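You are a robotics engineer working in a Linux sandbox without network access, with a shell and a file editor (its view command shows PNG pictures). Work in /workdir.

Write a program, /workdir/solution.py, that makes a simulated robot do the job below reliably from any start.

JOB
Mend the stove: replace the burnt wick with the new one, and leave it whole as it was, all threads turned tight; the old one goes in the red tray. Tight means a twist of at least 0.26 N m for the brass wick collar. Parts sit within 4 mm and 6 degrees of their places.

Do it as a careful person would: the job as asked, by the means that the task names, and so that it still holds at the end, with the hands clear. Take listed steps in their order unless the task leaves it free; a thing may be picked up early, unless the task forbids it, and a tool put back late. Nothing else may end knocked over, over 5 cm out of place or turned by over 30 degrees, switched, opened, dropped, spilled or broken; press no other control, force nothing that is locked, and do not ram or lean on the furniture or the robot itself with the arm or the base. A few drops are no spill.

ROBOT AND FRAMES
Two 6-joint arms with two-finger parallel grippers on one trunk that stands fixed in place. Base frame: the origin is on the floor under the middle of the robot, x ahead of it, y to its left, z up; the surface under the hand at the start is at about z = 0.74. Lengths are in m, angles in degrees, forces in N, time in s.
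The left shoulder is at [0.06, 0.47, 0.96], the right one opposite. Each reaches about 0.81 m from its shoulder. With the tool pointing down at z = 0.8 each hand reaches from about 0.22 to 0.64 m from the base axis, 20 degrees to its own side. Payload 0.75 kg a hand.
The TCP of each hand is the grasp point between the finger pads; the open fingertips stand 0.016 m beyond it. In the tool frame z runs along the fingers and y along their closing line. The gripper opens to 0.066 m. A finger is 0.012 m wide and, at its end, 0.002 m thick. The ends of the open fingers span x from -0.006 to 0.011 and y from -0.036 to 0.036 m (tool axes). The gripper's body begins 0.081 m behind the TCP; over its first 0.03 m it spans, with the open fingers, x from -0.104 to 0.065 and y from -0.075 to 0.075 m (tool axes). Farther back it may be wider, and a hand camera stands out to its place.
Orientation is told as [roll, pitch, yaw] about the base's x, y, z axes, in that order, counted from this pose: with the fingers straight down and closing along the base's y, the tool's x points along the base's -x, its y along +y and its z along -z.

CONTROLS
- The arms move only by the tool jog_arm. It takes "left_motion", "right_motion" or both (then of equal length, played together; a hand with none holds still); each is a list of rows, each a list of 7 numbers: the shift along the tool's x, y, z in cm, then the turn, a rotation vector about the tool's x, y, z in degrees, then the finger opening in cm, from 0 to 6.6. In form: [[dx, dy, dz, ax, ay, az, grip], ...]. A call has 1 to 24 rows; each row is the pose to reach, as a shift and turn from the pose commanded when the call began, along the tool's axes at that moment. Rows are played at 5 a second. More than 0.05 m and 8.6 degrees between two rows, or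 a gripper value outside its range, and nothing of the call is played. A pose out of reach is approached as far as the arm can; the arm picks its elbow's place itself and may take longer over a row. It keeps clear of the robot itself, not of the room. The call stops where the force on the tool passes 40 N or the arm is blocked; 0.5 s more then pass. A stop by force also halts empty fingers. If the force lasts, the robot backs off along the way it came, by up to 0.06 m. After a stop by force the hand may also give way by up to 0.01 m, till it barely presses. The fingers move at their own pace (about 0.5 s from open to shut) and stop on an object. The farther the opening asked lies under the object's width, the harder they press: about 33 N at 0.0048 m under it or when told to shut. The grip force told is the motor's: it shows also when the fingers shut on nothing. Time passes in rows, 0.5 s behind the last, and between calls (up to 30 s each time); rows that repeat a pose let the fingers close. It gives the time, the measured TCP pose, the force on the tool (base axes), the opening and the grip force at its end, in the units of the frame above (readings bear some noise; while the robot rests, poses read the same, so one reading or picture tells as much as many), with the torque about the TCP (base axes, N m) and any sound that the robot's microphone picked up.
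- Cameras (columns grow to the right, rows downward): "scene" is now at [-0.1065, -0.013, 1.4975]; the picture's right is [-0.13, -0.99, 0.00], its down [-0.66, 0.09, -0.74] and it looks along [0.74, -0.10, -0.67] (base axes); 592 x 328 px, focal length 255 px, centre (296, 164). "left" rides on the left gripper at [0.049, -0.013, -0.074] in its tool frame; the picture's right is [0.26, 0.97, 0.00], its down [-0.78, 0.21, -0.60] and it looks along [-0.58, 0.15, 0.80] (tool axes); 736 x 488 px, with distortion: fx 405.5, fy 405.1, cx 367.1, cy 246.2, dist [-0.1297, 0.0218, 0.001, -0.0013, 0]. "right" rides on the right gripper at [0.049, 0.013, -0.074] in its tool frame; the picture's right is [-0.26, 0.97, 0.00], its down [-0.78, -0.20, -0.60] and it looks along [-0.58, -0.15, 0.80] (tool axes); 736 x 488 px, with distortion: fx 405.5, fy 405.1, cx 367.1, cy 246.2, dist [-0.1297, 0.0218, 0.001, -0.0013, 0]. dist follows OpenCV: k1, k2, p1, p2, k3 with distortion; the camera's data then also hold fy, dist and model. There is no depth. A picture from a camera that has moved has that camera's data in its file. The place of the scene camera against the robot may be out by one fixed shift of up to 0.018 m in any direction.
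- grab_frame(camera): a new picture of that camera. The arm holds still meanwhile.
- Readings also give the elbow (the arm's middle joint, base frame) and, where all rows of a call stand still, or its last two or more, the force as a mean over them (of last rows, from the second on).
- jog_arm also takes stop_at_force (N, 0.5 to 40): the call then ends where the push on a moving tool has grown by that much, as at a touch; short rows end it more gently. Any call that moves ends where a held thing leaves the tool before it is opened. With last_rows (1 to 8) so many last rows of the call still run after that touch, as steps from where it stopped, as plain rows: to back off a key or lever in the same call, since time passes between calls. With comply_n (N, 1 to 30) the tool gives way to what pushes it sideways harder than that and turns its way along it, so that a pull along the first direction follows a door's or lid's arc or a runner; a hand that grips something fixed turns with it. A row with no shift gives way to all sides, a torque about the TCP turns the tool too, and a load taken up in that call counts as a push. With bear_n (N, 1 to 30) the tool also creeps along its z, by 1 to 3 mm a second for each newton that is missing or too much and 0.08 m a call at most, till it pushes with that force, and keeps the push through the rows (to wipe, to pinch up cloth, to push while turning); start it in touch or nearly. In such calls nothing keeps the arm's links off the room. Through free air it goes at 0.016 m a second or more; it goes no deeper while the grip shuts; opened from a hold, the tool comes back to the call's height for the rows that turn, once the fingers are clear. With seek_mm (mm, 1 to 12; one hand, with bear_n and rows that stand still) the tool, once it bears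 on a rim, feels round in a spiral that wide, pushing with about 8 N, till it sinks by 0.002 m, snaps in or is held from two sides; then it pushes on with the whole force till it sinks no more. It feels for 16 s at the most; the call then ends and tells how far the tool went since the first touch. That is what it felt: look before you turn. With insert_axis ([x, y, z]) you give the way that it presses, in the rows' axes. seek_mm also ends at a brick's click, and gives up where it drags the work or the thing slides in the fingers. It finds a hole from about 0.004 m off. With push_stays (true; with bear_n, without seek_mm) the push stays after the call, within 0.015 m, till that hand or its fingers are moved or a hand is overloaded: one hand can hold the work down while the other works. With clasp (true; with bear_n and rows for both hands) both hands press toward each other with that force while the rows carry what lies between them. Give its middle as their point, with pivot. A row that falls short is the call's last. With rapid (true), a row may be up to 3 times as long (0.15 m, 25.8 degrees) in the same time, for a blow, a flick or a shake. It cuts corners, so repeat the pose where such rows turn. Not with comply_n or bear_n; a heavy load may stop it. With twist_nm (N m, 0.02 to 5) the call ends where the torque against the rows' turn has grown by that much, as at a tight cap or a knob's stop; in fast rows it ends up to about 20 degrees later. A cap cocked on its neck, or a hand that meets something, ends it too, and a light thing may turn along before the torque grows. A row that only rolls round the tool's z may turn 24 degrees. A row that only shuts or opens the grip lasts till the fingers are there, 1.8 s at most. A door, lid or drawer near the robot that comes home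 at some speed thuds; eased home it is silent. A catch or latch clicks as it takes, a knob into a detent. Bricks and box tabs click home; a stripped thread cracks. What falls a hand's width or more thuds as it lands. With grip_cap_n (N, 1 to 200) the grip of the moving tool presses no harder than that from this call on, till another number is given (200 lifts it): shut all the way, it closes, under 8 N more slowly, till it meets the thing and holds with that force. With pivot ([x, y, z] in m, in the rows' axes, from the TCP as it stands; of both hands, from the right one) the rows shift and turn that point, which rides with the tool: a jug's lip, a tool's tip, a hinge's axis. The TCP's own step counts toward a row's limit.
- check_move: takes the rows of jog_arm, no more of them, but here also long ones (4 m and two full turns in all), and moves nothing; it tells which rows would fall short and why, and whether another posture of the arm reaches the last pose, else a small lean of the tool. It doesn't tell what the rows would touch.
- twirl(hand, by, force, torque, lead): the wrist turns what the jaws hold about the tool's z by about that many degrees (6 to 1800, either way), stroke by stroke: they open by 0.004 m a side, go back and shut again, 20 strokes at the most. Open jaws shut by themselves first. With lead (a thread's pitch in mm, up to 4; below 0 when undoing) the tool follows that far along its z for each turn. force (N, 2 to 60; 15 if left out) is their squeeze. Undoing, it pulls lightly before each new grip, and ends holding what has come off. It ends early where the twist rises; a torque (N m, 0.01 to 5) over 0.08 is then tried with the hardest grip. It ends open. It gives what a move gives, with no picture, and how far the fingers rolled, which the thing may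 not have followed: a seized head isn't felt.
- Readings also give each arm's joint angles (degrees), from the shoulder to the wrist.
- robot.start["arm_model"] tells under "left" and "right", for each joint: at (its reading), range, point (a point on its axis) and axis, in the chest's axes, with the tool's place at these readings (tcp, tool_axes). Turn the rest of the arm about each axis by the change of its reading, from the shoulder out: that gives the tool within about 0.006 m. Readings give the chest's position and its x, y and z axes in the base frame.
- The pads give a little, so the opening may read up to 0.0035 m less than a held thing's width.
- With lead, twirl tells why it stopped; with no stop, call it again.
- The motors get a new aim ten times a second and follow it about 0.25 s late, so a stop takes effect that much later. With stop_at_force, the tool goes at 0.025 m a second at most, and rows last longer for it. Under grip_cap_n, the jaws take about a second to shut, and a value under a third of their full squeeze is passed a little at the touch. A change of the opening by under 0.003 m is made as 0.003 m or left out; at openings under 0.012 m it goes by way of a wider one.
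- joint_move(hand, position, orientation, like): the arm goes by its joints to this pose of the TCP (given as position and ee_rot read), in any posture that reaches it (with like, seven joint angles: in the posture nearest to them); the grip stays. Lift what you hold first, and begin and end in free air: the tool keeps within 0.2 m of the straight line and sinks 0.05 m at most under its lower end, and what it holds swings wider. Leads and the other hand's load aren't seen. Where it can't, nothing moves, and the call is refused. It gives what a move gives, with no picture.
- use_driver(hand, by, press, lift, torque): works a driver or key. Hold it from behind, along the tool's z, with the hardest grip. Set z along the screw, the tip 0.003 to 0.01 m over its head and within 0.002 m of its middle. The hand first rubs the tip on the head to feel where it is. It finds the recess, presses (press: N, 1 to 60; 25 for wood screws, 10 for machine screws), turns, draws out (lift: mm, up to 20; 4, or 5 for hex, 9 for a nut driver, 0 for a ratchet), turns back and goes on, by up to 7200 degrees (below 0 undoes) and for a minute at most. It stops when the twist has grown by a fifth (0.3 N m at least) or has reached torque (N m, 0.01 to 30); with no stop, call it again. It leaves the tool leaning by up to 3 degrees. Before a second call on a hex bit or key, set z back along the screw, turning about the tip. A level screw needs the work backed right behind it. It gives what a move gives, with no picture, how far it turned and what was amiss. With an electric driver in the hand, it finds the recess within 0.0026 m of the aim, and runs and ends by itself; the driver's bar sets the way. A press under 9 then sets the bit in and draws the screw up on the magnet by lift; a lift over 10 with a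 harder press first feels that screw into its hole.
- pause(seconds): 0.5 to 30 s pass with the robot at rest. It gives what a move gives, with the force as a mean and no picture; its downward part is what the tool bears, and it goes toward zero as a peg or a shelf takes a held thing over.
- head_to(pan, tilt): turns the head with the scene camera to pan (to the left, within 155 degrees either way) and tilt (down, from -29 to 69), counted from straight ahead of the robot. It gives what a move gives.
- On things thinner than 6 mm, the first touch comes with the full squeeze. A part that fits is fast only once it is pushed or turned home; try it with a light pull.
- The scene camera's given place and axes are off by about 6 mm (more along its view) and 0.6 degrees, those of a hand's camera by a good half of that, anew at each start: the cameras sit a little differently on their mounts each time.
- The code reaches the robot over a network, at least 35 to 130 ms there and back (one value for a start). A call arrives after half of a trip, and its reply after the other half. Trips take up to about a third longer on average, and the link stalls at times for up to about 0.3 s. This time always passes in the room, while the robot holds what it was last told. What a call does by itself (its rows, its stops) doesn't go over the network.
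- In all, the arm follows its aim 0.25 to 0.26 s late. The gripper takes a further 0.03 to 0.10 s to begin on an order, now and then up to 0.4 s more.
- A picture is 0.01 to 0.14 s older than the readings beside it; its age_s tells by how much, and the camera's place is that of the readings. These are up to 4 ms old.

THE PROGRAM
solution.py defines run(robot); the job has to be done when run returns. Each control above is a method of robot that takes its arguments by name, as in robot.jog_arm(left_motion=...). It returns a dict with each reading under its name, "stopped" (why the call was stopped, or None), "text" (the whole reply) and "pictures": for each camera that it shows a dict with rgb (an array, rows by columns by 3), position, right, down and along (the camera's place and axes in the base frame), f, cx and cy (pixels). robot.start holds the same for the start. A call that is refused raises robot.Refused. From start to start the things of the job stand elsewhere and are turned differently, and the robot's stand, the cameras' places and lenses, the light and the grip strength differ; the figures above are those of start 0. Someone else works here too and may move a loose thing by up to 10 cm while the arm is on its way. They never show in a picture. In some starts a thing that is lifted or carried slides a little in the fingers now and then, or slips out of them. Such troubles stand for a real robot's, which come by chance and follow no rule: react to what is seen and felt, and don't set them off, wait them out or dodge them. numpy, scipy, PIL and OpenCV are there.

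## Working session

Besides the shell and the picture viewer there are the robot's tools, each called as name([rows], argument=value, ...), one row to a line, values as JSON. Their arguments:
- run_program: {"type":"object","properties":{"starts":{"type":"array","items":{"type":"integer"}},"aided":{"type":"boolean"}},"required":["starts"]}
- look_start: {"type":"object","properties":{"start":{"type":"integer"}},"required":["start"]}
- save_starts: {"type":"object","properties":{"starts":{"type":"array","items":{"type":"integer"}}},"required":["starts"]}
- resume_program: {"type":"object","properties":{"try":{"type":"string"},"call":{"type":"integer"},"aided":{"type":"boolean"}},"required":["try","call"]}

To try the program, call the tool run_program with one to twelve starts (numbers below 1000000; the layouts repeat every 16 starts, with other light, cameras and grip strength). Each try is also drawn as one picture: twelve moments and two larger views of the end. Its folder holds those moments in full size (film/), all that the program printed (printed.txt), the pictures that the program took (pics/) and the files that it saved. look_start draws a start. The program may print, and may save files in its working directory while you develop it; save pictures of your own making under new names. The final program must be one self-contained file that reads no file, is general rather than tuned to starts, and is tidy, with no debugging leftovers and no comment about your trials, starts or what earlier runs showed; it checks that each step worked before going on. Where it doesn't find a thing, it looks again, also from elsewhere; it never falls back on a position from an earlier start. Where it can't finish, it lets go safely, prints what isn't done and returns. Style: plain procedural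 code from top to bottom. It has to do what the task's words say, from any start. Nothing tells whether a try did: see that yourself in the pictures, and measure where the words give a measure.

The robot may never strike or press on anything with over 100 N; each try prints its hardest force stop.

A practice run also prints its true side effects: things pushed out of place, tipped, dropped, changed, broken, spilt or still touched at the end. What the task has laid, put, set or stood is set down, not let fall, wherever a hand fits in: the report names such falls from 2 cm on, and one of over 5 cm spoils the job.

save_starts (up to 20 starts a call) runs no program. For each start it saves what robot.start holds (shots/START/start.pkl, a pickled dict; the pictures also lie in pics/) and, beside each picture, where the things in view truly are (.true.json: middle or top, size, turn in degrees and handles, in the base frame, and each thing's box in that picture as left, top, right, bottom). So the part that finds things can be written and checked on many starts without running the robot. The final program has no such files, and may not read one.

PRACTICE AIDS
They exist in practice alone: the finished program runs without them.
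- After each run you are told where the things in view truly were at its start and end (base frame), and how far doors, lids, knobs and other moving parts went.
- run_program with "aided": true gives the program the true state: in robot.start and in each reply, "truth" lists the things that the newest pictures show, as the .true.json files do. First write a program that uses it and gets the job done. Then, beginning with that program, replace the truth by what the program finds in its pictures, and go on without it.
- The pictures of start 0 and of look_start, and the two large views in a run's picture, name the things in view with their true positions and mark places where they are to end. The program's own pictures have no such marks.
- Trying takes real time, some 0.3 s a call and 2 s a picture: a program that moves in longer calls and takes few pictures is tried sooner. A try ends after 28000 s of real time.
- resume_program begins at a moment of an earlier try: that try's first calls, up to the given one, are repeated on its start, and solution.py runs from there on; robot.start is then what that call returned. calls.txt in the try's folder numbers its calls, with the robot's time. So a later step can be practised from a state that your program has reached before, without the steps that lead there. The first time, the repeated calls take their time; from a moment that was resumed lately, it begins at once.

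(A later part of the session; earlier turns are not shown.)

```bash
cd /workdir && cat src/60_see.py
```

```text
# ---------------------------------------------------------------- looking

SEEN = 0.35     # the share of a model's edges that must match for the thing to count as seen
SURE = 0.47     # and where it was not expected just so


def finger_cover(gap):
    """Solids, in the tool's frame, that take in all of the fingers that the hand camera can see."""
    wedge = [(9, -1, 17), (-3, -1, 17), (9, 2.7, 17), (-3, 2.7, 17), (-21, -1, -70), (-21, 30, -70),
             (20.5, 27, -40), (20.5, -1, -40), (19.5, 30, -70)]
    knuckle = [(x, y, z) for x, z in ((18, -34), (25, -38), (28.5, -45), (27, -53), (18, -70), (5, -70))
               for y in (2, 27)]
    return both_fingers(wedge, 'unknown', gap) + both_fingers(knuckle, 'unknown', gap)


def both_fingers(corners, colour, gap):
    return [hull([(x, side * y, z) for x, y, z in corners], colour, pose((0, side * gap / 2, 0))) for side in (1, -1)]


def look(arm):
    """A picture of the hand camera, with its pose and what hides parts of it."""
    view = prepare(world.robot.grab_frame(camera=arm.name)['pictures'][arm.name])
    view.update(pose=tool(arm) @ arm.mount, cover=moved(inv(arm.mount), finger_cover(arm.gap)))
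    return view


def look_from_head(pan, tilt):
    for arm in world.arms.values():
        if not arm.held:
            go_to_rest(arm)
    call('head_to', pan=pan, tilt=tilt)
    picture = world.robot.grab_frame(camera='scene')['pictures']['scene']
    return dict(prepare(picture), pose=pose(world.head_error) @ camera_pose(picture), cover=[])


def viewing_pose(arm, target, distance, lean=0, turn=0, spin=0):
    """A pose within reach, as near as may be to the one asked for, from which the hand camera faces target."""
    for scale in (1, 0.85, 1.2, 0.7, 1.45):
        for more in (0, 10, 20, 30):
            axes = hand_pose((0, 0, 0), heading_to(arm, target) + turn, lean + more, spin)
            camera = axes @ arm.mount
            goal = pose(target - scale * distance * camera[:3, 2] - camera[:3, 3]) @ axes
            if reachable(arm, goal) and shortfall(arm, posture(arm, goal), OPEN, obstacles(), CLEARANCE) < 0:
                return goal
    return None


def look_at(arm, target, distance, **way):
    arm.opening = OPEN
    goal = viewing_pose(arm, target, distance, **way)
    if goal is None:
        raise Trouble(f'the {arm.name} hand cannot get a view of {np.round(target, 2)}')
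    go_to_rest(other_arm(arm))
    travel(arm, goal)
    return look(arm)


def seen_from(view, frame, solids, others):
    """Solids at frame, all that may hide them, and the way up, in the camera's frame."""
    camera = inv(view['pose'])
    return moved(camera @ frame, solids), view['cover'] + moved(camera, others), camera[:3, 2]


def locate(view, solids, frame, free, others=(), tries=3):
    """Fits solids that lie near frame; `free` are twists in the base frame. Gives the fit, with the new frame."""
    camera = inv(view['pose'])
    spins = free[:, 3:] @ camera[:3, :3].T
    twists = np.c_[free[:, :3] @ camera[:3, :3].T + np.cross(camera[:3, 3], spins), spins]
    result = fit(view, *seen_from(view, frame, solids, others), twists, (camera @ frame)[:3, 3], tries)
    result['frame'] = view['pose'] @ result['motion'] @ camera @ frame
    return result


def surroundings(without):
    """The solids, in the base frame, of all known things but these."""
    return [solid for thing in world.things if root(thing).known and thing not in without
            for solid in moved(thing.frame, thing.solids)]


def observe(view, thing, shifts, turns, frame=None):
    """Measures a thing, with what rests on it, near where it should be: True, False, or None if it is hidden."""
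    frame = thing.frame if frame is None else frame
    solids, others = pile_solids(thing), surroundings(pile(thing))
    if len(visible_edges(view, *seen_from(view, frame, solids, others))[0]) < 30:
        return None
    result = locate(view, solids, frame, freedoms(pose(apply(frame, (0, 0, thing.height / 2))), shifts, turns), others)
    if result['share'] < SEEN:
        return False
    shift_pile(thing, result['frame'])
    return True


def observe_standing(view, thing, shift=0.006):
    """Measures a thing that stands flat on the table."""
    flat = pose((*thing.frame[:2, 3], world.table), (0, 0, bearing(thing.frame[:, 0])))
    return observe(view, thing, (shift, shift, 0.0015), (0.4, 0.4, 3 if thing.period else 0), flat)


def observe_held(view, arm, room=0.0):
    """Measures how the held part sits in the fingers, where it may have slid or swivelled; tells whether it shows."""
    part, hand, fits = arm.held, tool(arm), []
    slides = [(slide, 0, 2) for slide in (0.006, 0.012, 0.018)]
    swivels = [(0, swivel, 2) for swivel in (-12, 12, -24, 24)]
    for slide, swivel, scale in [(0, 0, 1), (0, 0, 3)] + slides + swivels:
        frame = raised(hand @ pose(turn=(0, swivel, 0)) @ inv(arm.grip), -slide)
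        free = freedoms(hand, np.hypot(np.array([0.002, 0.001, 0.002]) * scale, room), np.array([2, 3, 2]) * scale)
        fits.append(locate(view, part.solids, frame, free, surroundings([part])))
        if fits[0]['share'] > SURE + 0.1:
            break
    best = max(fits, key=lambda result: result['share'] + 0.08 * (result is fits[0]))
    shows = best['share'] > (SEEN + 0.05 if best is fits[0] else SURE)
    if shows:
        part.frame = best['frame']
        arm.grip = inv(part.frame) @ hand
    return shows


def is_round(solid):
    return 'points' in solid and norm(solid['at'][:2, 2:]) < 0.005


def best_yaw(view, solids, frame, period):
    """Turns a frame about its own axis till the handles, knobs and bars among the solids match best."""
    odd, plain = [s for s in solids if not is_round(s)], [s for s in solids if is_round(s)]

    def match(yaw):
        points, normals, steps = visible_edges(view, *seen_from(view, spun(frame, yaw), odd, moved(frame, plain)))
        shown = response(view, 'coarse', project(view, points)[:, None], normals, steps) if len(points) else 0
        return np.sum(np.tanh(shown / 0.2) - 0.2) - abs(yaw) / 60

    return spun(frame, max(np.arange(-period / 2, period / 2, 2.5), key=match))


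# ---------------------------------------------------------------- calibrating

def calibrate_mount(arm):
    """Finds the camera's place on the hand from the open fingers, held over bare table."""
    tips = [(x, y, z) for xs, width, z in (((7.9, -1.9), 1.7, 16), ((14.5, -8.6), 15.2, -16))
            for x in xs for y in (0, width)]
    shafts = [(x, y, z) for xs, width, z in (((15.5, -9.6), 16, -14), ((30, -20), 36, -60))
              for x in xs for y in (-1, width)]
    for spot in islice(free_spots(0.1, [arm], (0.45, arm.side * 0.3)), 3):
        view = look_at(arm, spot.frame[:3, 3], 0.22)
        fits = []
        for depth in (-0.005, 0, 0.005):
            guess = pose((0, 0, depth)) @ inv(arm.mount)
            result = fit(view, moved(guess, both_fingers(tips, 'black', arm.gap)),
                         moved(guess, both_fingers(shafts, 'unknown', arm.gap)), np.array([0, 0, -1.0]),
                         freedoms(np.eye(4), 0.003, 0.3), guess[:3, 3])
            fits.append((result['share'], inv(result['motion'] @ guess)))
        share, mount = max(fits, key=lambda pair: pair[0])
        if share > 0.45:
            arm.mount = mount
            return
    raise GiveUp(f'the {arm.name} camera does not show its fingers')


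def solve_calibration(arm, sightings, stove, stove_fixed):
    """Joint offsets, camera mount and stove pose that best explain how the hand camera saw the stove."""
    def unpack(x):
        place = pose(stove[:3, 3] + x[9:12], (0, 0, bearing(stove[:, 0]) + x[12]))
        return x[:6], x[6:9], place, arm.mount @ pose(x[13:16], x[16:])

    def misses(x):
        offsets, shift, place, mount = unpack(x)
        out = [offsets / (0.5, 0.5, 0.5, 3, 3, 3), x[13:] / (0.0004, 0.0004, 0.0015, 0.3, 0.3, 0.3),
               [(place[2, 3] - world.table) / 0.003], x[9:13] / (0.0003, 0.0003, 0.0003, 0.3) * stove_fixed]
        drift = []
        for angles, seen in sightings:
            frame = pose(shift) @ forward(arm.links, angles + offsets)[0]
            gap, turn = gap_between(frame @ mount @ seen, place)
            out += [gap / 0.0007, turn / (0.2, 0.2, 0.4)]
            drift.append(frame[:3, 3] - forward(arm.links, angles)[0][:3, 3])
        return np.concatenate(out + [np.mean(drift, 0) / 0.004])

    scale = [1] * 6 + [0.003] * 6 + [1] + [0.001] * 3 + [0.3] * 3
    solution = least_squares(misses, np.zeros(19), loss='soft_l1', f_scale=2, x_scale=scale)
    return unpack(solution.x), np.sqrt(np.mean(solution.fun ** 2))


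def sight_stove(view, first):
    """The stove's pose as an uncalibrated arm sees it, or None."""
    tank = world.tank
    solids, frame, others = pile_solids(tank), tank.frame, surroundings(pile(tank))
    about = pose(view['pose'][:3, 3])
    wide = np.vstack([freedoms(about, 0.012, 2.5), freedoms(frame, 0, (0, 0, 2))])
    result = locate(view, [s for s in solids if is_round(s) or not first], frame, wide, others, tries=6)
    frame = best_yaw(view, solids, result['frame'], 360) if first else result['frame']
    result = locate(view, solids, frame, freedoms(frame, 0.003, (1.5, 1.5, 3)), others)
    return result['frame'] if result['share'] > SEEN else None


def calibrate(arm):
    """Learns where this hand and its camera truly are, from several views of the stove."""
    if arm.calibrated:
        return
    tank, sightings = world.tank, []
    stove_fixed = any(other.calibrated for other in world.arms.values())
    calibrate_mount(arm)
    ways = [(10, 30, 0), (-5, 0, 0), (20, 0, 0), (8, -30, 0), (15, 0, -80), (15, 15, 40), (25, -15, 0), (5, 15, -40)]
    for lean, turn, spin in ways:
        top = top_of(tank)
        target = np.r_[tank.frame[:2, 3], world.table + 0.6 * (top - world.table)]
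        way = dict(lean=lean, turn=turn * arm.side, spin=spin * arm.side)
        if viewing_pose(arm, target, 0.29, **way) is None:
            continue
        view = look_at(arm, target, 0.29, **way)
        frame = sight_stove(view, first=not sightings and not stove_fixed)
        if frame is None:
            continue
        sightings.append((arm.angles.copy(), inv(view['pose']) @ frame))
        stove = tank.frame if stove_fixed else frame
        (arm.offsets, arm.shift, stove, mount), miss = solve_calibration(arm, sightings, stove, stove_fixed)
        shift_pile(tank, stove)
        if len(sightings) >= (3 if stove_fixed else 5) and miss < 1.5:
            arm.mount, arm.calibrated = mount, True
            world.table = world.table if stove_fixed else stove[2, 3]
            return
    raise GiveUp(f'the {arm.name} arm could not be calibrated on the stove')


# ---------------------------------------------------------------- finding

HEAD_VIEWS = (0, 48), (25, 42), (-25, 42), (10, 58)
WORK_AREA = np.array([0.45, 0.0])


def tipped(thing, tilt, yaw):
    """The thing's frame when it is tilted so far toward the heading yaw, with its middle at the origin."""
    return pose(turn=(0, 0, yaw)) @ pose(turn=(0, tilt, 0)) @ pose((0, 0, -thing.height / 2))


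def resting_pose(thing, tilt, yaw):
    """The same, standing on the origin."""
    body = thing.solids[0]
    outline = np.insert(body['points'], 1, 0, axis=1)
    lowest = apply(tipped(thing, tilt, 0) @ body['at'], outline)[:, 2].min()
    return raised(tipped(thing, tilt, yaw), max(-lowest, thing.height / 2 * abs(np.cos(np.radians(tilt)))))


def attitudes(thing):
    """The ways in which a thing may rest on the table."""
    ways = [pose(turn=(0, 0, yaw)) for yaw in (range(0, 90, 15) if thing is world.tray else [0])]
    if thing.fallen:
        lying = min(range(55, 110), key=lambda tilt: apply(resting_pose(thing, tilt, 0), (0, 0, thing.height / 2))[2])
        ways.append(resting_pose(thing, 180, 0))
        ways += [resting_pose(thing, lying, yaw) for yaw in range(0, 360, 20) if thing.height > 0.03]
    return ways


def on_table(place):
    return world.near_edge < place[0] < world.far_edge


def detail(patch, blur):
    """The mid-sized contrasts of a colour patch, relative to its brightness."""
    patch = np.asarray(patch, np.float32)
    sharp, smooth = (cv2.GaussianBlur(patch, (0, 0), sigma) for sigma in (blur, 4))
    return ((sharp - smooth) @ OPPONENT.T / (smooth.mean(2, keepdims=True) + 0.3 * patch.mean() + 1)).astype(np.float32)


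def scan(view, model, frames, side, nearer=np.inf):
    """Compares a square of the view with the model's looks at each frame; gives likeness, frame and line of sight.

    Known things hide the view where they are nearer than `nearer`.
    """
    camera = inv(view['pose'])
    step, half = model.size / 14, 18
    centre = apply(camera @ frames[0], model.middle)
    across = unit(np.cross((0, 1, 0), centre))
    axes = step * np.array([across, np.cross(unit(centre), across), (0, 0, 0)])
    grid = centre + square(half + int(0.7 * side / step)) @ axes
    pixels = project(view, grid).astype(np.float32)
    zoom = step * view['focal'][0] / centre[2]
    patch = cv2.remap(cv2.GaussianBlur(view['rgb'], (0, 0), 0.4 * zoom), pixels, None, cv2.INTER_LINEAR,
                      borderMode=cv2.BORDER_REPLICATE)
    rays = (grid / np.maximum(grid[..., 2:], 1e-3))[::2, ::2]
    depths = cast(view['cover'] + moved(camera, model.others), rays.reshape(-1, 3), camera[:3, 2])[0]
    hidden = maximum_filter(depths.reshape(rays.shape[:2]) * norm(rays, axis=2) < nearer, 2)
    hidden = hidden.repeat(2, 0).repeat(2, 1)[:len(grid), :len(grid)]
    seen = detail(patch, 0.8) * (in_picture(view, pixels) & ~hidden)[..., None]
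    for frame in frames:
        rays = (apply(camera @ frame, model.middle) + square(half) @ axes).reshape(-1, 3)
        depths, colours = cast(moved(camera @ frame, model.solids), rays / rays[:, 2:], camera[:3, 2])
        outline = maximum_filter(np.isfinite(depths).reshape(2 * half + 1, -1), 5).astype(np.float32)
        expected = detail(np.nan_to_num(colours, nan=40).reshape(*outline.shape, 3), np.hypot(0.9, 0.7 / zoom))
        expected *= outline[..., None]
        energy = cv2.matchTemplate((seen ** 2).sum(2), outline, cv2.TM_CCORR) + 0.002 * outline.sum()
        scores = cv2.matchTemplate(seen, expected, cv2.TM_CCORR) / (norm(expected) + 1e-6) / np.sqrt(energy)
        for row, column in np.argwhere((scores == maximum_filter(scores, 9)) & (scores > 0.15)):
            yield scores[row, column], frame, view['pose'][:3, :3] @ grid[row + half, column + half]


def likeliest(guesses, count):
    return sorted(guesses, key=lambda guess: -guess[0])[:count]


def guess_on_table(view, thing, model, centre, span):
    """Poses on the table within `span` of centre that look like the thing, with their freedoms."""
    eye, centre, ways = view['pose'][:3, 3], np.r_[centre[:2], world.table], attitudes(thing)
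    side, upright, lying, upturned = 0.2 * norm(centre - eye), [], [], []
    for cell in centre + side * square(int(span / side + 0.5)).reshape(-1, 3):
        shown = in_picture(view, project(view, apply(inv(view['pose']), cell)), -20)
        if shown and any(on_table(cell + (k * side / 2, 0, 0)) for k in (-1, 1)):
            for likeness, frame, sight in scan(view, model, [pose(cell) @ way for way in ways], side):
                middle = apply(frame, model.middle)
                place = eye + sight * (middle[2] - eye[2]) / sight[2]
                if np.abs(place - middle).max() < 0.65 * side and on_table(place):
                    kind = (upright, lying, upturned)[round(tilt_of(frame) / 90)]
                    turns = (1, 1, 6) if kind is upright else (3, 3, 8)
                    free = freedoms(pose(place), (model.size / 12, model.size / 12, 0.003), turns)
                    kind.append((likeness, pose(place - middle) @ frame, free))
    return likeliest(upright, 4) + likeliest(lying, 9) + likeliest(upturned, 4)


def guess_on_stove(view, part, model):
    """Poses on or against the stove that look like the part, with their freedoms; its seat is one of them."""
    eye, stove, around = view['pose'][:3, 3], world.tank.frame[:3, 3], obstacles(part)
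    ways = [tipped(part, tilt, yaw) for tilt in range(0, 181, 20)
            for yaw in np.linspace(0, 360, int(18 * np.sin(np.radians(tilt))) + 1, endpoint=False)]
    aim, guesses = np.r_[stove[:2], (world.table + top_of(world.tank)) / 2] - eye, []
    for distance in norm(aim) * 1.12 ** np.arange(-4, 4):
        frames = [pose(eye + distance * unit(aim)) @ way for way in ways]
        for likeness, frame, sight in scan(view, model, frames, 0.15 + 1.5 * model.size, distance - model.size / 3):
            frame = pose(eye, np.degrees(np.cross(unit(aim), unit(sight)))) @ pose(-eye) @ frame
            place = apply(frame, model.middle)
            beside = norm((place - stove)[:2]) < 0.09 + model.size and place[2] > world.table + 0.01
            if likeness > 0.2 and beside and overlap(part, frame, around, 0) > -0.015:
                about = pose(place, view['pose'][:3, :3])
                guesses.append((likeness, frame, freedoms(about, (model.size / 10, model.size / 10, 0.012), 8)))
    seat = place_on(part, part.guide)
    return likeliest(guesses, 30) + [(0.4, seat, freedoms(seat, 0.005, 4))]


def search(view, thing, centre, span):
    """Where a thing may have come to rest within `span` of centre: different fits, the best first."""
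    solids = pile_solids(thing)
    top = max((inv(thing.frame) @ other.frame)[2, 3] + other.height for other in pile(thing))
    model = Record(solids=[solid for solid in solids if is_round(solid)] or solids, others=surroundings(pile(thing)),
                   middle=np.array([0, 0, top / 2]), size=np.hypot(thing.radius, top / 2))
    guesses = guess_on_table(view, thing, model, centre, span)
    if thing.fallen and view['cover'] and norm(centre[:2] - world.tank.frame[:2, 3]) < span + 0.05:
        guesses += guess_on_stove(view, thing, model)
    fits = [dict(locate(view, model.solids, frame, free, model.others, tries=1), likeness=likeness)
            for likeness, frame, free in guesses]
    results = []
    for result in sorted(fits, key=lambda result: -result['share'] - result['likeness']):
        ends = [apply(other['frame'], [(0, 0, 0), (0, 0, 0.05)]) for other in [result] + results]
        new = all(norm(other - ends[0], axis=1).max() > 0.01 for other in ends[1:])
        if new and result['share'] > SEEN and result['count'] > 6 and len(results) < 5:
            results.append(result)
    for result in results if thing.period and thing is not world.tray else []:
        result['frame'] = best_yaw(view, solids, result['frame'], thing.period)
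    return results


def survey():
    """Notes roughly where the head camera shows the stove, the tray and the new wick."""
    wanted = [world.tank, world.tray, world.new_wick]
    for pan, tilt in HEAD_VIEWS:
        view = look_from_head(pan, tilt)
        for thing in wanted:
            for result in [] if thing.known else search(view, thing, WORK_AREA, 0.75)[:1]:
                shift_pile(thing, result['frame'])
                thing.known = True
        if all(thing.known for thing in wanted):
            return
    if not world.tank.known:
        raise GiveUp('the stove is nowhere to be seen')


def look_again(arm, part, results):
    """Fits the finds of a fallen part anew in a view from another side; gives those that hold, the best first."""
    part.frame = results[0]['frame']
    place = middle_of(part)
    turn = next((turn for turn in (-50, 50, -25, 25) if viewing_pose(arm, place, 0.26, turn=turn) is not None), 0)
    view, fits = look_at(arm, place, 0.26, turn=turn), []
    for result in results:
        free = freedoms(pose(apply(result['frame'], (0, 0, part.height / 2))), 0.005, 4)
        fits.append(dict(locate(view, part.solids, result['frame'], free, surroundings([part])), first=result['share']))
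    fits = [result for result in fits if result['share'] > SEEN and result['share'] + result['first'] > 2 * SURE]
    return sorted(fits, key=lambda result: -result['share'] - result['first'])


def note_found(thing, frame):
    """Takes a thing's pose; a part that has landed on its seat or on its foot no longer counts as fallen."""
    shift_pile(thing, frame)
    thing.known = True
    if thing.fallen and is_seated(thing):
        thing.on, thing.fallen = thing.guide, False
        centre_on_guide(thing)
    elif tilt_of(frame) < 4 and abs(frame[2, 3] - world.table) < 0.004:
        thing.fallen = False


def inspect(thing, place, span, distance):
    """Searches round a place with a hand camera; tells whether the thing is there."""
    place = np.r_[place[:2], max(place[2], world.table + thing.height / 2)]
    for arm in sorted(world.arms.values(), key=lambda arm: norm(place - shoulder(arm)) - 0.25 * arm.calibrated):
        if viewing_pose(arm, place, distance) is not None:
            calibrate(arm)
            results, last = search(look_at(arm, place, distance), thing, place, span), thing.frame
            if results and thing.fallen:
                results, thing.frame = look_again(arm, thing, results), last
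            for result in results[:1]:
                note_found(thing, result['frame'])
            break
    return thing.known


def find(thing):
    """Looks for a lost thing: round its last place, then with the head, then all over the table."""
    if on_table(middle_of(thing)) and inspect(thing, middle_of(thing), 0.16, 0.32):
        return
    thing.fallen = thing.guide is not None
    for pan, tilt in HEAD_VIEWS[:2]:
        for result in search(look_from_head(pan, tilt), thing, WORK_AREA, 0.75)[:2]:
            if inspect(thing, result['frame'][:3, 3], 0.06, 0.28):
                return
    x, y, _ = world.tank.frame[:3, 3]
    places = [np.array([x + ahead, y + aside, 0]) for ahead in (-0.2, 0.03) for aside in np.arange(-3, 4) * 0.19]
    for place in sorted(places, key=lambda place: norm((place - middle_of(thing))[:2])):
        if inspect(thing, place, 0.16, 0.34):
            return
    raise GiveUp(f'the {thing.name} is nowhere to be found')
```

```bash
cd /workdir && cat src/65_plan.py src/70_carry.py
```

```text
# ---------------------------------------------------------------- planning

PAD = 0.003         # the middle of the finger pads along the tool's x
STANDOFF = 0.042    # how far back along its fingers the hand comes in from
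THREAD = 0.006      # how high the collar sits before its thread takes
SPARE = 0.005       # reach that a plan keeps in hand


def free_spots(radius, arms, near, reach=(0.31, 0.55), without=None, kept=()):
    """Patches of bare table, the best first: near a place, in the arms' easy reach and clear of those kept."""
    stove = world.tank.frame[:3, 3]
    places = (square(70) * 0.01 + (WORK_AREA[0], stove[1], world.table)).reshape(-1, 3)
    x, aside = places[:, 0], np.abs(places[:, 1] - stove[1])
    good = (x - radius > world.near_edge + 0.03) & (x + radius < stove[0] + 0.03 + 0.35 * aside) & (aside + radius < 0.63)
    taken = [thing for thing in world.things + list(kept) if thing is not without and not holder(thing)]
    room = np.min([norm((places - middle_of(thing))[:, :2], axis=1) - extent(thing, thing.frame)[2]
                   - 0.1 * (not root(thing).known) for thing in taken], 0) - radius
    cost = norm(places[:, :2] - near, axis=1) + 10 * np.maximum(0.05 - room, 0)
    for arm in arms:
        distance = norm((places - shoulder(arm))[:, :2], axis=1)
        good &= (distance > reach[0]) & (distance < reach[1] + 0.18)
        cost += 20 * np.maximum(distance - reach[1], 0)
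    good &= room > 0.015
    while good.any():
        spot = new_thing('table', [], 0, 0, 1000 * radius)
        spot.frame, spot.known = pose(places[good][cost[good].argmin()]), True
        yield spot
        good &= norm(places - spot.frame[:3, 3], axis=1) > 0.045


def choose_park(part):
    """Keeps a patch of table beside the stove for a part."""
    arm = world.worker
    near = world.tank.frame[:2, 3] + (-0.15, (0.4 if part.top.out else 0.08) * arm.side)
    world.parks.pop(part, None)
    reach = 0.30 + part.top.out, 0.55 + part.top.out
    for spot in free_spots(part.radius, [arm], near, reach, part, world.parks.values()):
        world.parks[part] = spot
        return spot
    raise GiveUp(f'there is no room on the table for the {part.name}')


def place_on(part, base):
    """The part's frame when it stands on base, but for a turn about its axis."""
    rise = part.seat - base.seat + THREAD * (part is world.collar) if base is part.guide else base.floor
    return pose(apply(base.frame, (0, 0, rise)), root(base).frame[:3, :3])


def is_seated(part):
    off = inv(place_on(part, part.guide)) @ part.frame
    turn = (bearing(off[:, 0]) + part.period / 2) % part.period - part.period / 2 if part.period else 0
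    sunk = THREAD * (part is world.collar)
    return norm(off[:2, 3]) < 0.004 and -0.004 - sunk < off[2, 3] < 0.003 and tilt_of(off) < 3.2 and abs(turn) < 3.5


def centre_on_guide(part):
    """Notes a part that sits on its guide as being exactly on its axis, so that errors do not add up."""
    place = place_on(part, part.guide)
    off = inv(place) @ part.frame
    shift_pile(part, place @ pose((0, 0, off[2, 3] * (part is world.collar)), (0, 0, bearing(off[:, 0]))))


def headroom(part, frame):
    """How far a part at frame must rise to be clear of what it rests on."""
    return max(overlap(part, frame, obstacles(part)), 0) + CLEARANCE


def hover(arm, frame, grip, height, spare=0.002):
    """Tool pose for holding a part `height` above frame, tipped about its foot as far as the reach demands."""
    for tip in (0, 2, 4, 7):
        turn = pose(turn=tip * toward(heading_to(arm, frame[:3, 3]) - 90))[:3, :3]
        goal = pose(frame[:3, 3] + (0, 0, height), turn @ frame[:3, :3]) @ grip
        if reachable(arm, goal, spare):
            return goal
    return None


def has_room(arm, part, hold, goal, spare):
    """Whether the open hand can come in to goal, and back out, without touching anything but the part."""
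    return all(reachable(arm, stop, spare) and shortfall(arm, posture(arm, stop), hold.opening, obstacles(part), 0) < 0
               for stop in (goal, backed(goal, STANDOFF)))


def workable(arm, part, frame, hold, grip, spare=SPARE):
    """Whether the hand can take the part so at frame and lift it, or set it down there."""
    return (tilt_of(frame @ grip) > 120 and has_room(arm, part, hold, frame @ grip, spare)
            and hover(arm, frame, grip, headroom(part, frame), spare) is not None)


def grips(arm, part, frame, hold):
    """Tool poses, in the part's frame, for taking it by this hold at frame; the most natural first."""
    end = pose((0, 0, hold.height - part.seat), (180 * (hold is part.foot), 0, 0))
    natural = toward(heading_to(arm, frame[:3, 3])) if abs(frame[2, 2]) > 0.87 else (0, 0, -1)
    first = bearing(natural @ (frame @ end)[:3, :3])
    ways = product(range(-180, 180, 90 if part.period == 90 else 30), hold.leans, (0, 180))
    for turn, lean, spin in sorted(ways, key=lambda way: abs(way[0]) + abs(way[1]) * (6 if hold.wall else 0.6) + way[2] / 2):
        yaw = turn + (45 + 90 * round((first - 45) / 90) if part.period == 90 else first)
        straight = hand_pose(-hold.out * toward(yaw), yaw, 0, -90 * arm.side * hold.wall)
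        yield spun(end @ straight @ pose(turn=(0, -lean, 0)), spin) @ pose((-PAD, 0, 0))


def picks(part, frame, hold):
    """The arms and grips that can take the part by this hold at frame."""
    for arm in (world.worker, other_arm(world.worker)):
        for grip in grips(arm, part, frame, hold):
            if workable(arm, part, frame, hold, grip):
                yield arm, hold, grip


def placement(arm, part, base, grip, spare=SPARE):
    """A frame in which this grip can set the part on base, or None."""
    frame = place_on(part, base)
    heading = heading_to(arm, frame[:3, 3])
    facing = frame[:3, :3] @ (grip[:3, 2] - 10 * grip[:3, 3] - 0.1 * grip[:3, 0])
    natural = (heading - bearing(facing) + 180) % 360 - 180
    yaws = natural + np.array([0, -25, 25, -50, 50, -80, 80, -120, 120, 180])
    if base is part.guide and part.period:
        yaws = np.arange(0, 360, part.period)
    elif base is part.guide and abs(natural) < 25:
        yaws = np.r_[0, yaws]
    for yaw, inward in product(yaws, (0, 0.01, 0.02) if base is world.tray else (0,)):
        goal = pose(-inward * toward(heading)) @ spun(frame, yaw)
        if workable(arm, part, goal, part.top, grip, spare):
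            return goal
    return None


def plan_carry(part, frame, base, spare=SPARE):
    """An arm, hold and grip that take the part from frame to base in one go, or None."""
    return next((pick for pick in picks(part, frame, part.top)
                 if placement(pick[0], part, base, pick[2], spare) is not None), None)


def stopovers(part, base):
    """Patches of table from which the part can go on to base."""
    first = holder(part) or nearest_arm(part)
    for arms in ([first, nearest_arm(base)], world.arms.values()):
        for spot in islice(free_spots(part.radius, arms, middle_of(part)[:2], without=part), 8):
            if plan_carry(part, spot.frame, base, 2 * SPARE):
                yield spot


def plan_hand_over(giver, part, grip):
    """A frame in which a part held by its foot can be offered to the other hand, and that hand's grip; or None."""
    taker, around = other_arm(giver), obstacles(part)
    for x, rise in product((0.36, 0.42), (0.2, 0.27, 0.34)):
        level = pose((x, 0, world.table + rise)) @ tipped(part, 90, -90 * giver.side)
        frames = [spun(level, spin) for spin in range(0, 360, 30)]
        for frame in sorted(frames, key=lambda frame: (frame @ grip)[2, 2] - 10 * (frame @ grip)[2, 3])[:5]:
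            if overlap(part, frame, around) > -CLEARANCE or not has_room(giver, part, part.foot, frame @ grip, 0.02):
                continue
            giving = hand_balls(frame @ grip, part.foot.opening)
            for other in grips(taker, part, frame, part.top):
                taking = hand_balls(frame @ other, part.top.opening)
                apart = cdist(giving[:, :3], taking[:, :3]) - giving[:, 3:] - taking[:, 3]
                if apart.min() > 0.008 and has_room(taker, part, part.top, frame @ other, 0.02):
                    return frame, other
    return None


def plan_pick(part, base):
    """How to take up a part that is to go to base: directly, by way of a stopover, or by its foot to turn it over."""
    options = list(picks(part, part.frame, part.top))
    stops = chain([(base, 0.03)] * (base is world.tray), [(base, SPARE)],
                  ((spot, 2 * SPARE) for spot in (stopovers(part, base) if options else [])))
    for stop, spare in stops:
        for arm, hold, grip in options:
            if placement(arm, part, stop, grip, spare) is not None:
                return arm, hold, grip
    for arm, hold, grip in picks(part, part.frame, part.foot):
        if plan_hand_over(arm, part, grip):
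            return arm, hold, grip
    raise GiveUp(f'the {part.name} cannot be brought to its place from where it is')


# ---------------------------------------------------------------- carrying

PRESS = 0.004       # how far the command goes on beyond a touch


def confirm(view, part):
    """Measures a part and what it rests on; what is not there is noted as lost."""
    base_seen = part.on is None or observe_standing(view, root(part)) is not False
    room = 0.008 if part.on is None else 0.005 if part.on is world.tray else 0.0015
    turns = (3, 3, 4) if part.fallen else (1.8, 1.8, 3 if part.period else 0)
    if not observe(view, part, (room, room, 0.004 if part.fallen else 0.002), turns):
        if not base_seen:
            lose(root(part), fallen=False)
        lose(part, fallen=part.fallen or part.on is not None)
        raise Trouble(f'the {part.name} is not where it should be')


def check_base(view, base):
    """Looks past the held part at where it is to go; a shift of a few millimetres is taken for a poor view."""
    bottom = root(base)
    before = bottom.frame
    if observe_standing(view, bottom, 0.008 if base is world.tray else 0.003) is False:
        lose(bottom, fallen=False)
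        for result in search(view, base, before[:3, 3], 0.12)[:1] if base is world.tray else []:
            note_found(base, result['frame'])
        raise Trouble(f'the {bottom.name} is not where it was')
    if norm(bottom.frame[:2, 3] - before[:2, 3]) < 0.005:
        shift_pile(bottom, before)


def measure_turn(arm, part):
    """Finds from a distance, where handles and knobs show, how a part and the tank under it are turned."""
    view = look_at(arm, middle_of(part), 0.27, lean=15)
    for thing in (part, part.on) if part.on else (part,):
        frame = best_yaw(view, thing.solids, thing.frame, part.period) if thing is part else thing.frame
        result = locate(view, thing.solids, frame, freedoms(frame, 0.002, (0.7, 0.7, 3)), surroundings([thing]))
        if result['share'] > SEEN:
            thing.frame = spun(thing.frame, bearing((inv(thing.frame) @ result['frame'])[:, 0]))


def take(arm, part, hold):
    """Shuts the fingers on the part that lies between them."""
    set_fingers(arm, 0, 200 if hold.wall else part.squeeze)
    if abs(arm.gap - hold.width) > 0.0015 + 0.08 * hold.width:
        set_fingers(arm, hold.opening)
        move(arm, backed(tool_at(arm, arm.aim), STANDOFF))
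        raise Trouble(f'the fingers did not close on the {part.name} as they should')
    arm.held, arm.hold, arm.grip = part, hold, inv(part.frame) @ tool(arm)


def come_in(arm, goal):
    """Lines the open hand up with goal, and moves it in along its fingers."""
    move(arm, backed(goal, STANDOFF - 0.01))
    settle(arm, 0.002)
    if move(arm, goal) or (inv(goal) @ tool(arm))[2, 3] < -0.006:
        move(arm, backed(goal, STANDOFF))
        raise Trouble(f'the {arm.name} hand met something on its way in')
    settle(arm, 0.0012)


def lift_off(arm):
    """Lifts the held part straight off what it rests on; lets go of it there if it sticks."""
    part, base = arm.held, arm.held.on
    arm.origin = tool_at(arm, arm.aim) @ inv(arm.grip)
    part.on = None
    stops = [hover(arm, arm.origin, arm.grip, share * headroom(part, arm.origin)) for share in (0.55, 1)]
    for step in (0.007, 0.003):
        if stops[-1] is not None and not move(arm, *stops, step=step):
            return settle(arm, 0.004)
    move(arm, arm.origin @ arm.grip)
    let_go(arm)
    part.on = base
    back_out(arm)
    raise Trouble(f'the {part.name} does not come up')


def pick_up(arm, part, hold, grip):
    calibrate(arm)
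    if hold is part.foot:
        calibrate(other_arm(arm))
    go_to_rest(other_arm(arm))
    arm.opening = hold.opening
    travel(arm, backed(part.frame @ grip, STANDOFF))
    confirm(look(arm), part)
    come_in(arm, part.frame @ grip)
    take(arm, part, hold)
    lift_off(arm)


def wiggle(arm, centre, radius):
    """Circles the pressing hand, so that a part that has caught on a rim finds its way in."""
    circle = [pose(radius * min(1, k / 4) * toward(45 * k)) @ centre for k in range(1, 14)]
    move(arm, *circle, centre)


def lower(arm, goal, entry):
    """Lowers the held part to goal, minding the fit that begins `entry` above it; tells whether it got there."""
    target = goal @ arm.grip
    move(arm, raised(target, entry + 0.006))
    settle(arm, 0.0008 if entry else 0.002)
    for level in [entry - 0.006] * (entry > 0.015) + [0]:
        for radius in (0.004, 0.006, 0.008, None):
            move(arm, raised(target, level - PRESS), step=0.004)
            height = tool(arm)[2, 3] - target[2, 3]
            if height < level + (0.003 if entry else 0.018):
                break
            if radius is None or not entry:
                return False
            wiggle(arm, raised(target, height - PRESS), radius)
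    if entry:
        move(arm, raised(target, height))
    return True


def let_go(arm):
    """Takes the push off the held part and opens the fingers."""
    arm.held = None
    arm.trim, arm.aim = np.zeros(6), arm.angles.copy()
    press(arm, 0)
    set_fingers(arm, arm.hold.opening)


def back_out(arm):
    """Draws the open hand back along its fingers, and inward where its reach ends."""
    for inward in (0, 0.005, 0.012):
        goal = backed(pose(-inward * toward(heading_to(arm, tool(arm)[:3, 3]))) @ tool(arm), STANDOFF)
        if reachable(arm, goal):
            break
    move(arm, goal)


def set_down(arm, base, goal):
    """Carries the held part to goal on base (None: the table), sets it there and looks at how it sits."""
    part, fitted = arm.held, base is arm.held.guide
    for distance in (0.06, 0) if base is world.tray else (0,):
        above = hover(arm, goal, arm.grip, headroom(part, goal))
        travel(arm, backed(above, distance) if distance and reachable(arm, backed(above, distance)) else above)
        view = look(arm)
        observe_held(view, arm)
        if base:
            offset = inv(base.frame) @ goal
            check_base(view, base)
            goal = base.frame @ offset
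    outward = 0.001 * toward(heading_to(arm, goal[:3, 3])) * (fitted and part.top.out > 0)
    if not lower(arm, pose(outward) @ goal, part.entry * fitted):
        move(arm, above)
        if base:
            put_aside(arm)
        raise Trouble(f'the {part.name} did not go down into its place')
    let_go(arm)
    part.frame, part.on, part.fallen = goal, base, tilt_of(goal) > 4
    back_out(arm)
    confirm(look(arm), part)
    if part.period > 90 and not part.fallen:
        measure_turn(arm, part)


def set_on_first(arm, stops):
    """Sets the held part on the first of these things or patches of table that its grip allows."""
    for stop in stops:
        goal = placement(arm, arm.held, stop, arm.grip, 0.002 if stop.solids else SPARE)
        if goal is not None:
            set_down(arm, stop if stop.solids else None, goal)
            return True
    return False


def put_aside(arm):
    """Sets the held part on the nearest free patch of table, or else back where it was taken from."""
    part = arm.held
    spots = islice(free_spots(part.radius, [arm], middle_of(part)[:2]), 12)
    if arm.hold is part.foot or not set_on_first(arm, spots):
        set_down(arm, None, arm.origin)


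def hand_over(giver):
    """Turns a part over: it is held out by its foot, and the other hand takes it by its top."""
    part, taker = giver.held, other_arm(giver)
    plan = plan_hand_over(giver, part, giver.grip)
    if plan is None:
        raise Trouble(f'the {part.name} cannot be handed over with this grip')
    frame, grip = plan
    travel(giver, frame @ giver.grip)
    settle(giver, 0.003)
    taker.opening = part.top.opening
    try:
        travel(taker, backed(part.frame @ grip, 2.5 * STANDOFF))
        for distance, room in ((2.5 * STANDOFF, 0.007), (STANDOFF, 0.003)):
            move(taker, backed(part.frame @ grip, distance))
            if not observe_held(look(taker), giver, room):
                raise Trouble(f'the {part.name} does not show in the {giver.name} hand')
        come_in(taker, part.frame @ grip)
        take(taker, part, part.top)
    except Trouble:
        go_to_rest(taker)
        raise
    let_go(giver)
    back_out(giver)
    go_to_rest(giver)
    taker.origin = giver.origin


def carry_on(part, base):
    """Does the next thing that it takes to get a part onto base."""
    arm = holder(part)
    if arm and not root(base).known:
        put_aside(arm)
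    elif arm and arm.hold is part.foot:
        hand_over(arm)
    elif arm:
        if not set_on_first(arm, chain([base], stopovers(part, base))):
            put_aside(arm)
    elif not world.tank.known:
        find(world.tank)
    elif not root(part).known:
        find(root(part))
    elif not root(base).known:
        find(root(base))
    else:
        arm, hold, grip = plan_pick(part, base)
        pick_up(arm, part, hold, grip)


def in_place(part, base):
    """Whether the part sits as it should on base, or stands on the table if there is none."""
    if holder(part) or not root(part).known:
        return False
    if base is None:
        return part.on is None and not part.fallen
    if base is part.guide:
        return part.on is base and is_seated(part)
    x, y, z = apply(inv(base.frame), middle_of(part))
    return base.known and max(abs(x), abs(y)) < 0.04 and z < base.floor + part.height / 2 + 0.006


def bring(part, base=None):
    """Brings a part onto base, or onto the table, from wherever it is; tries again where a step fails."""
    failures = 0
    for _ in range(30):
        if in_place(part, base):
            world.parks.pop(part, None)
            if base is part.guide:
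                centre_on_guide(part)
            return
        try:
            if failures >= 3 and holder(part):
                failures = 0
                put_aside(holder(part))
            else:
                carry_on(part, base or choose_park(part))
        except Trouble as trouble:
            print(f'Trying again: {trouble}.')
            failures += 1
    raise GiveUp(f'the {part.name} could not be brought to its place')
```

```bash
cd /workdir && cat src/80_job.py; cat dev/dbg2.py; cat dev/mk.sh dev/ed.py
```

```text
# ---------------------------------------------------------------- the collar

WRIST_END = 160     # degrees that the wrist turns either way in a stroke
TIGHT = 0.26        # N m that the collar needs
TWIST = 0.38        # N m that it is given


def collar_height():
    """How far the collar stands above the place where its thread is home."""
    return (inv(world.tank.frame) @ world.collar.frame)[2, 3] - world.collar.seat


def over_collar(yaw):
    collar = world.collar
    return hand_pose(apply(collar.frame, (0, 0, collar.top.height - collar.seat)), yaw)


def measure_collar(arm):
    """Measures the tank and the collar each on its own, as the collar has some play on its thread."""
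    view, tank, collar = look(arm), world.tank, world.collar
    observe_standing(view, tank)
    collar.on = None
    observe_standing(view, tank, 0.002)
    collar.on = tank
    if not observe(view, collar, 0.002, (2, 2, 0)):
        lose(tank, fallen=False)
        raise Trouble('the collar is not where it was')
    centre_on_guide(collar)


def close_on_collar(arm, wrist):
    collar = world.collar
    if norm(tool(arm)[:3, 3] - over_collar(0)[:3, 3]) > 0.01:
        heading = heading_to(arm, collar.frame[:3, 3])
        go_to_rest(other_arm(arm))
        arm.opening = collar.top.opening
        travel(arm, backed(over_collar(heading), STANDOFF))
        measure_collar(arm)
        come_in(arm, over_collar(heading))
    roll(arm, wrist - arm.side * arm.aim[5])
    measure_collar(arm)
    move(arm, over_collar(bearing(-tool_at(arm, arm.aim)[:3, 0])))
    settle(arm, 0.001)
    take(arm, collar, collar.top)


def grip_collar(arm, wrist):
    """Takes the collar anew, with the wrist's axis on its own and the wrist turned anticlockwise by so much."""
    if arm.held:
        let_go(arm)
    for _ in range(4):
        try:
            if not world.tank.known:
                find(world.tank)
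            return close_on_collar(arm, wrist)
        except Trouble as trouble:
            print(f'Trying again: {trouble}.')
            back_out(arm)
    raise GiveUp('the collar cannot be gripped')


def collar_is_free(arm):
    """Pulls lightly on the held collar; it stays up only if it comes without the tank."""
    start, collar = tool(arm), world.collar
    move(arm, raised(start, 0.016), step=0.004)
    collar.on = None
    if tool(arm)[2, 3] - start[2, 3] > 0.007:
        observe(look(arm), world.tank, (0.002, 0.002, 0.004), (0.5, 0.5, 0))
    free, collar.on = collar_height() > THREAD + 0.004, world.tank
    if not free:
        move(arm, start, step=0.004)
    return free


def unscrew_collar(arm):
    """Turns the collar off its thread, stroke by stroke; the hand presses at first so that the tank stays put."""
    for stroke in range(10):
        grip_collar(arm, -WRIST_END)
        last_turn = collar_height() > THREAD - 0.0018 or stroke > 3
        if stroke == 0:
            press(arm, 10)
            roll(arm, 18, step=3)
            if abs(arm.torque[2]) > TWIST:
                raise GiveUp('the collar does not come loose')
            press(arm, 0)
        roll(arm, WRIST_END - arm.side * arm.aim[5], step=15)
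        try:
            if last_turn and collar_is_free(arm):
                lift_off(arm)
        except Trouble as trouble:
            print(f'Trying again: {trouble}.')
        if world.collar.on is None:
            return
    raise GiveUp('the collar does not come off its thread')


def run_collar_down(arm):
    """Turns the collar down its thread till it meets its seat; gives the torque that friction alone showed."""
    friction = []
    for _ in range(8):
        grip_collar(arm, WRIST_END)
        height = collar_height()
        press(arm, 4)
        if not roll(arm, -2 * WRIST_END, step=14 if height > 0.0033 else 7, twist_nm=0.15):
            friction.append(arm.torque[2])
        elif height < 0.003:
            return np.median(friction) if friction else 0.1
    raise GiveUp('the collar does not run down its thread')


def tighten_collar(arm, friction):
    """Tightens the collar in small steps, pressing so that the tank stays put; grips anew where it slips."""
    best = 0
    for wrist in (20, 55, 5, 40, -10):
        grip_collar(arm, wrist)
        press(arm, 12)
        twists = [0]
        while len(twists) < 14 and twists[-1] > max(twists) - 0.12 and best < TWIST:
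            roll(arm, -2)
            twists.append(arm.torque[2] - friction)
            best = max(best, min(twists[-2:]))
        roll(arm, 2)
        if best >= TWIST:
            break
    let_go(arm)
    back_out(arm)
    measure_collar(arm)
    if best < TIGHT + 0.04 or collar_height() > 0.002:
        raise GiveUp(f'the collar is not tight (it took {best:.2f} N m)')


# ---------------------------------------------------------------- the job

def get_ready():
    """Finds the things, and calibrates the arm that is nearer to the stove."""
    survey()
    rough = world.tank.frame[:3, 3].copy()
    world.worker = nearest_arm(world.tank)
    world.far_edge = rough[0] + 0.17
    calibrate(world.worker)
    world.head_error = np.r_[(world.tank.frame[:3, 3] - rough)[:2], 0]
    for thing in (world.tray, world.new_wick):
        shift_pile(thing, pose(world.head_error) @ thing.frame)
    for part in [world.spreader, world.collar] + world.covers[1:]:
        choose_park(part)


def mend_stove(to_do):
    """Does the job, striking each stage off the list as it is done."""
    w = world
    get_ready()
    for part in reversed(w.covers):
        bring(part)
    unscrew_collar(w.worker)
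    bring(w.collar)
    to_do.pop(0)
    bring(w.old_wick, w.tray)
    to_do.pop(0)
    bring(w.new_wick, w.tank)
    to_do.pop(0)
    bring(w.collar, w.tank)
    tighten_collar(w.worker, run_collar_down(w.worker))
    to_do.pop(0)
    for part in w.covers:
        bring(part, part.guide)
    to_do.pop(0)


def stand_back(arm):
    """Leaves what the hand holds on the table, or on its thread, and gets the hand clear."""
    try:
        if arm.held and arm.held.on is None:
            put_aside(arm)
    except (Trouble, GiveUp) as trouble:
        print(f'While putting a part aside: {trouble}.')
    try:
        if arm.held and arm.held.on is None:
            move(arm, raised(tool(arm), world.table - extent(arm.held, arm.held.frame)[3]), stop_at_force=10)
        if arm.held:
            let_go(arm)
            back_out(arm)
        go_to_rest(arm)
    except Trouble as trouble:
        print(f'While standing back: {trouble}.')


def run(robot):
    vars(world).update(robot=robot, table=0.74, near_edge=0.22, far_edge=0.76, head_error=np.zeros(3), parks={})
    world.arms = {hand: new_arm(robot.start, hand) for hand in ('left', 'right')}
    describe_things()
    to_do = ['taking the stove apart', 'putting the burnt wick in the red tray', 'fitting the new wick',
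             'screwing the collar tight', 'putting the stove together']
    try:
        mend_stove(to_do)
    except (Trouble, GiveUp) as trouble:
        print(f'Stopped: {trouble}.')
    for arm in sorted(world.arms.values(), key=lambda arm: arm.held is None):
        stand_back(arm)
    print('Not done: ' + ', '.join(to_do) + '.' if to_do else 'The stove is mended.')


# ================= dev hooks
import pickle, time, os, traceback
np.set_printoptions(precision=4,suppress=True,linewidth=200)
def P(*a): open('dbg.txt','a').write(' '.join(str(x) for x in a)+'\n')
DBG=Record(n=0,calls=0,t=0,truth={},depth=0,t0=time.time(),last=None)
TN={'tank':'paraffin stove tank','red tray':'red tray','burnt wick':'burnt wick','new wick':'new wick','wick collar':'collar','flame spreader':'spreader','burner cone':'cone','chimney':'chimney','top plate':'top plate','pan rest':'pan rest'}
def fmt(T): return f"{(T[:3,3]*1000).round(1)} {turn_of(T).round(1)}"
class Spy:
    def __init__(s,r): s.r=r;s.start=r.start;s.Refused=r.Refused
    def __getattr__(s,k):
        def f(**kw):
            r=getattr(s.r,k)(**kw);DBG.calls+=1;DBG.last=r
            if 'time_s' in r: DBG.t=r['time_s']
            if k=='grab_frame': DBG.truth={x['name']:x for x in r.get('truth') or []}
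            ex={a:b for a,b in r.items() if not a.startswith(('left_','right_','chest','head pan','time_s','text','pictures','truth','stopped','taken','stops so')) and 'joints allow' not in a}
            if r.get('stopped') or ex: P('  #',DBG.calls,k,'stopped:',r.get('stopped'),ex);r['stopped']=r.get('stopped') and r['stopped'][:20]
            return r
        return f
def snap(): return pickle.dumps({k:v for k,v in vars(world).items() if k!='robot'})
def save_state(tag):
    os.makedirs('s',exist_ok=True);open(f's/{DBG.calls:03d}_{tag.replace(" ","_")}.pkl','wb').write(snap())
class _U(pickle.Unpickler):
    def find_class(s,m,n): return Record if n=='Record' else super().find_class(m,n)
def load_state(robot,path):
    vars(world).update(_U(open(path,'rb')).load());world.robot=Spy(robot);DBG.calls=int(os.path.basename(path)[:3])
import sys,types
_m=sys.modules.setdefault('recmod',types.ModuleType('recmod'));_m.Record=Record;Record.__module__='recmod'
def keepview(v,name):
    DBG.n+=1;v['id']=DBG.n;os.makedirs('v',exist_ok=True)
    pickle.dump(dict(pic=dict(rgb=v['rgb'].astype('uint8'),f=v['focal'][0],fy=v['focal'][1],cx=v['centre'][0],cy=v['centre'][1],dist=v['dist']),pose=v['pose'],cover=v['cover'],hand=name,truth=DBG.truth,call=DBG.calls,world=snap()),open(f'v/{DBG.n:03d}.pkl','wb'))
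    P('  '*DBG.depth+f'look {DBG.n} {name} call {DBG.calls}');return v
_look=look;_lfh=look_from_head
def look(arm): return keepview(_look(arm),arm.name)
def look_from_head(p,t): return keepview(_lfh(p,t),'scene')
def truth_of(th):
    for n,x in DBG.truth.items():
        if TN.get(th.name,'?') in n and 'centre' in x and 'goal' not in n:
            return f"truth d={((middle_of(th)-x['centre'])*1000).round(0)} tilt {x.get('tilt')} yaw {x.get('yaw')}"
    return ''
def armstat(arm):
    s,t=gap_between(tool_at(arm,arm.aim),tool(arm))
    return f"p={(tool(arm)[:3,3]*1000).round(1)} err={(s*1000).round(1)} {norm(t):.1f}deg F={DBG.last and DBG.last.get(arm.name+'_force')} Tz={arm.torque[2]} gap={arm.gap*1000:.1f}"
def short(a): return getattr(a,'name','hold') if isinstance(a,Record) else (str(round(float(a),4)) if isinstance(a,(int,float,np.floating)) else '.')
def hook(name,after=None,enter=True,state=False):
    fn=globals()[name]
    def w(*a,**k):
        head=f"{name}({','.join(short(x) for x in a)}{','+str(k) if k else ''})";c0=DBG.calls
        if state: save_state(name+'_'+'_'.join(short(x) for x in a))
        if enter: P('  '*DBG.depth+head,f'[call {DBG.calls} t {DBG.t:.0f} real {time.time()-DBG.t0:.0f}]')
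        DBG.depth+=enter
        try: r=fn(*a,**k)
        except (Trouble,GiveUp) as e:
            if not getattr(e,'seen',0): P('  '*DBG.depth+'!!',head,e);e.seen=1
            raise
        finally: DBG.depth-=enter
        if after: P('  '*DBG.depth+head,'->',after(r,c0,*a))
        return r
    globals()[name]=w
_locate=locate
def locate(*a,**k):
    r=_locate(*a,**k);DBG.fit=(r,a[2]);return r
def fitstat(th):
    r,f=DBG.fit;c=(0,0,th.height/2)
    return f"sh {r['share']:.2f} n {r['count']:.0f} moved {((apply(r['frame'],c)-apply(f,c))*1000).round(1)} {turn_of(r['frame']@inv(f)).round(1)} at {(th.frame[:3,3]*1000).round(1)} tilt {tilt_of(th.frame):.1f} yaw {bearing(th.frame[:,0])-90:.1f} {truth_of(th)}"
hook('observe',lambda r,c,v,th,*a:f"{r} "+(fitstat(th) if r is not None else ''),False)
hook('observe_held',lambda r,c,v,arm,*a:f'{r} at {(arm.held.frame[:3,3]*1000).round(1)} tilt {tilt_of(arm.held.frame):.1f} last '+fitstat(arm.held),False)
hook('measure_turn',lambda r,c,arm,part:f"yaw {bearing(part.frame[:,0])-90:.1f} tank {bearing(world.tank.frame[:,0])-90:.1f} truth {ty('chimney')} {ty('tank')}",False)
hook('look_again',lambda r,c,arm,th,*a:[f"sh {x['share']:.2f} first {x['first']:.2f} n {x['count']:.0f} {(apply(x['frame'],(0,0,th.height/2))*1000).round()} tilt {tilt_of(x['frame']):.0f}" for x in r[:3]]+[truth_of(th)],False)
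hook('note_found',lambda r,c,th,*a:f'fallen {th.fallen} on {th.on and th.on.name} {truth_of(th)}',False)
hook('sight_stove',lambda r,c,*a:fitstat(world.tank),False)
hook('search',lambda r,c,v,th,*a:[f"sh {x['share']:.2f} li {x['likeness']:.2f} n {x['count']:.0f} {(x['frame'][:3,3]*1000).round()} tilt {tilt_of(x['frame']):.0f} yaw {bearing(x['frame'][:,0]):.0f}" for x in r[:3]],False)
hook('solve_calibration',lambda r,c,arm,*a:f"miss {r[1]:.2f} off {r[0][0].round(2)} shift {(r[0][1]*1000).round(1)} stove {fmt(r[0][2])} mount {fmt(inv(arm.mount)@r[0][3])}",False)
hook('calibrate_mount',lambda r,c,arm:fmt(arm.mount),False)
hook('plan_pick',lambda r,c,part,*a:f"{r[0].name} {'foot' if r[1] is part.foot else 'top'} lean {min(tilt_of(r[2]),180-tilt_of(r[2])):.0f} world lean {180-tilt_of(part.frame@r[2]):.0f} q {posture(r[0],part.frame@r[2]).round()} cpu {time.process_time():.0f}",False)
for _n in('move','travel','settle','roll','set_fingers','press'): hook(_n,lambda r,c,arm,*a:f"{r or ''} calls {DBG.calls-c} {armstat(arm)} q6={arm.angles[5]:.1f}",False)
for _n in('pick_up','set_down','lift_off','wiggle','let_go','put_aside','find','grip_collar','survey','hand_over','come_in'): hook(_n)
for _n in('lower','collar_is_free','inspect'): hook(_n,lambda r,*a:r)
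hook('collar_height',lambda r,*a:round(r*1000,2),False)
for _n in('bring','unscrew_collar','run_collar_down','tighten_collar'): hook(_n,state=True)
_ip=in_place
def in_place(part,base):
    r=_ip(part,base)
    if r or (base and part.on is base and part.known): P('  in_place',part.name,base and base.name,r,base and fmt(inv(place_on(part,base))@part.frame))
    return r
_run=run
def run(robot):
    try: _run(Spy(robot))
    except Exception: P(traceback.format_exc());raise
    P('END calls',DBG.calls,'t',DBG.t,'real',round(time.time()-DBG.t0),'cpu',round(time.process_time()))
def load_view_state(robot,path):
    import io
    d=pickle.load(open(path,'rb'));vars(world).update(_U(io.BytesIO(d['world'])).load());world.robot=Spy(robot);DBG.calls=d['call'];DBG.n=int(os.path.basename(path)[:3])
    for a in world.arms.values():
        if a.name+'_position' in robot.start: take_reading(a,robot.start)
def ty(n):
    return next((f"{x.get('yaw')}/{x['centre']}" for k,x in DBG.truth.items() if n in k and 'centre' in x),None)
START=int(os.getcwd().split('start')[-1]) if 'start' in os.getcwd() else -1
#!/bin/bash
cd /workdir; cat src/*.py dev/dbg2.py "$@" > solution.py
def sub(path, a, b, count=1):
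    path='/workdir/'+path
    s=open(path).read()
    assert s.count(a)>=1,(path,a)
    open(path,'w').write(s.replace(a,b) if count==0 else s.replace(a,b,count))
def between(path, a, b, new):
    path='/workdir/'+path
    s=open(path).read()
    i=s.index(a); j=s.index(b,i) if b else len(s)
    open(path,'w').write(s[:i]+new+s[j:])
```

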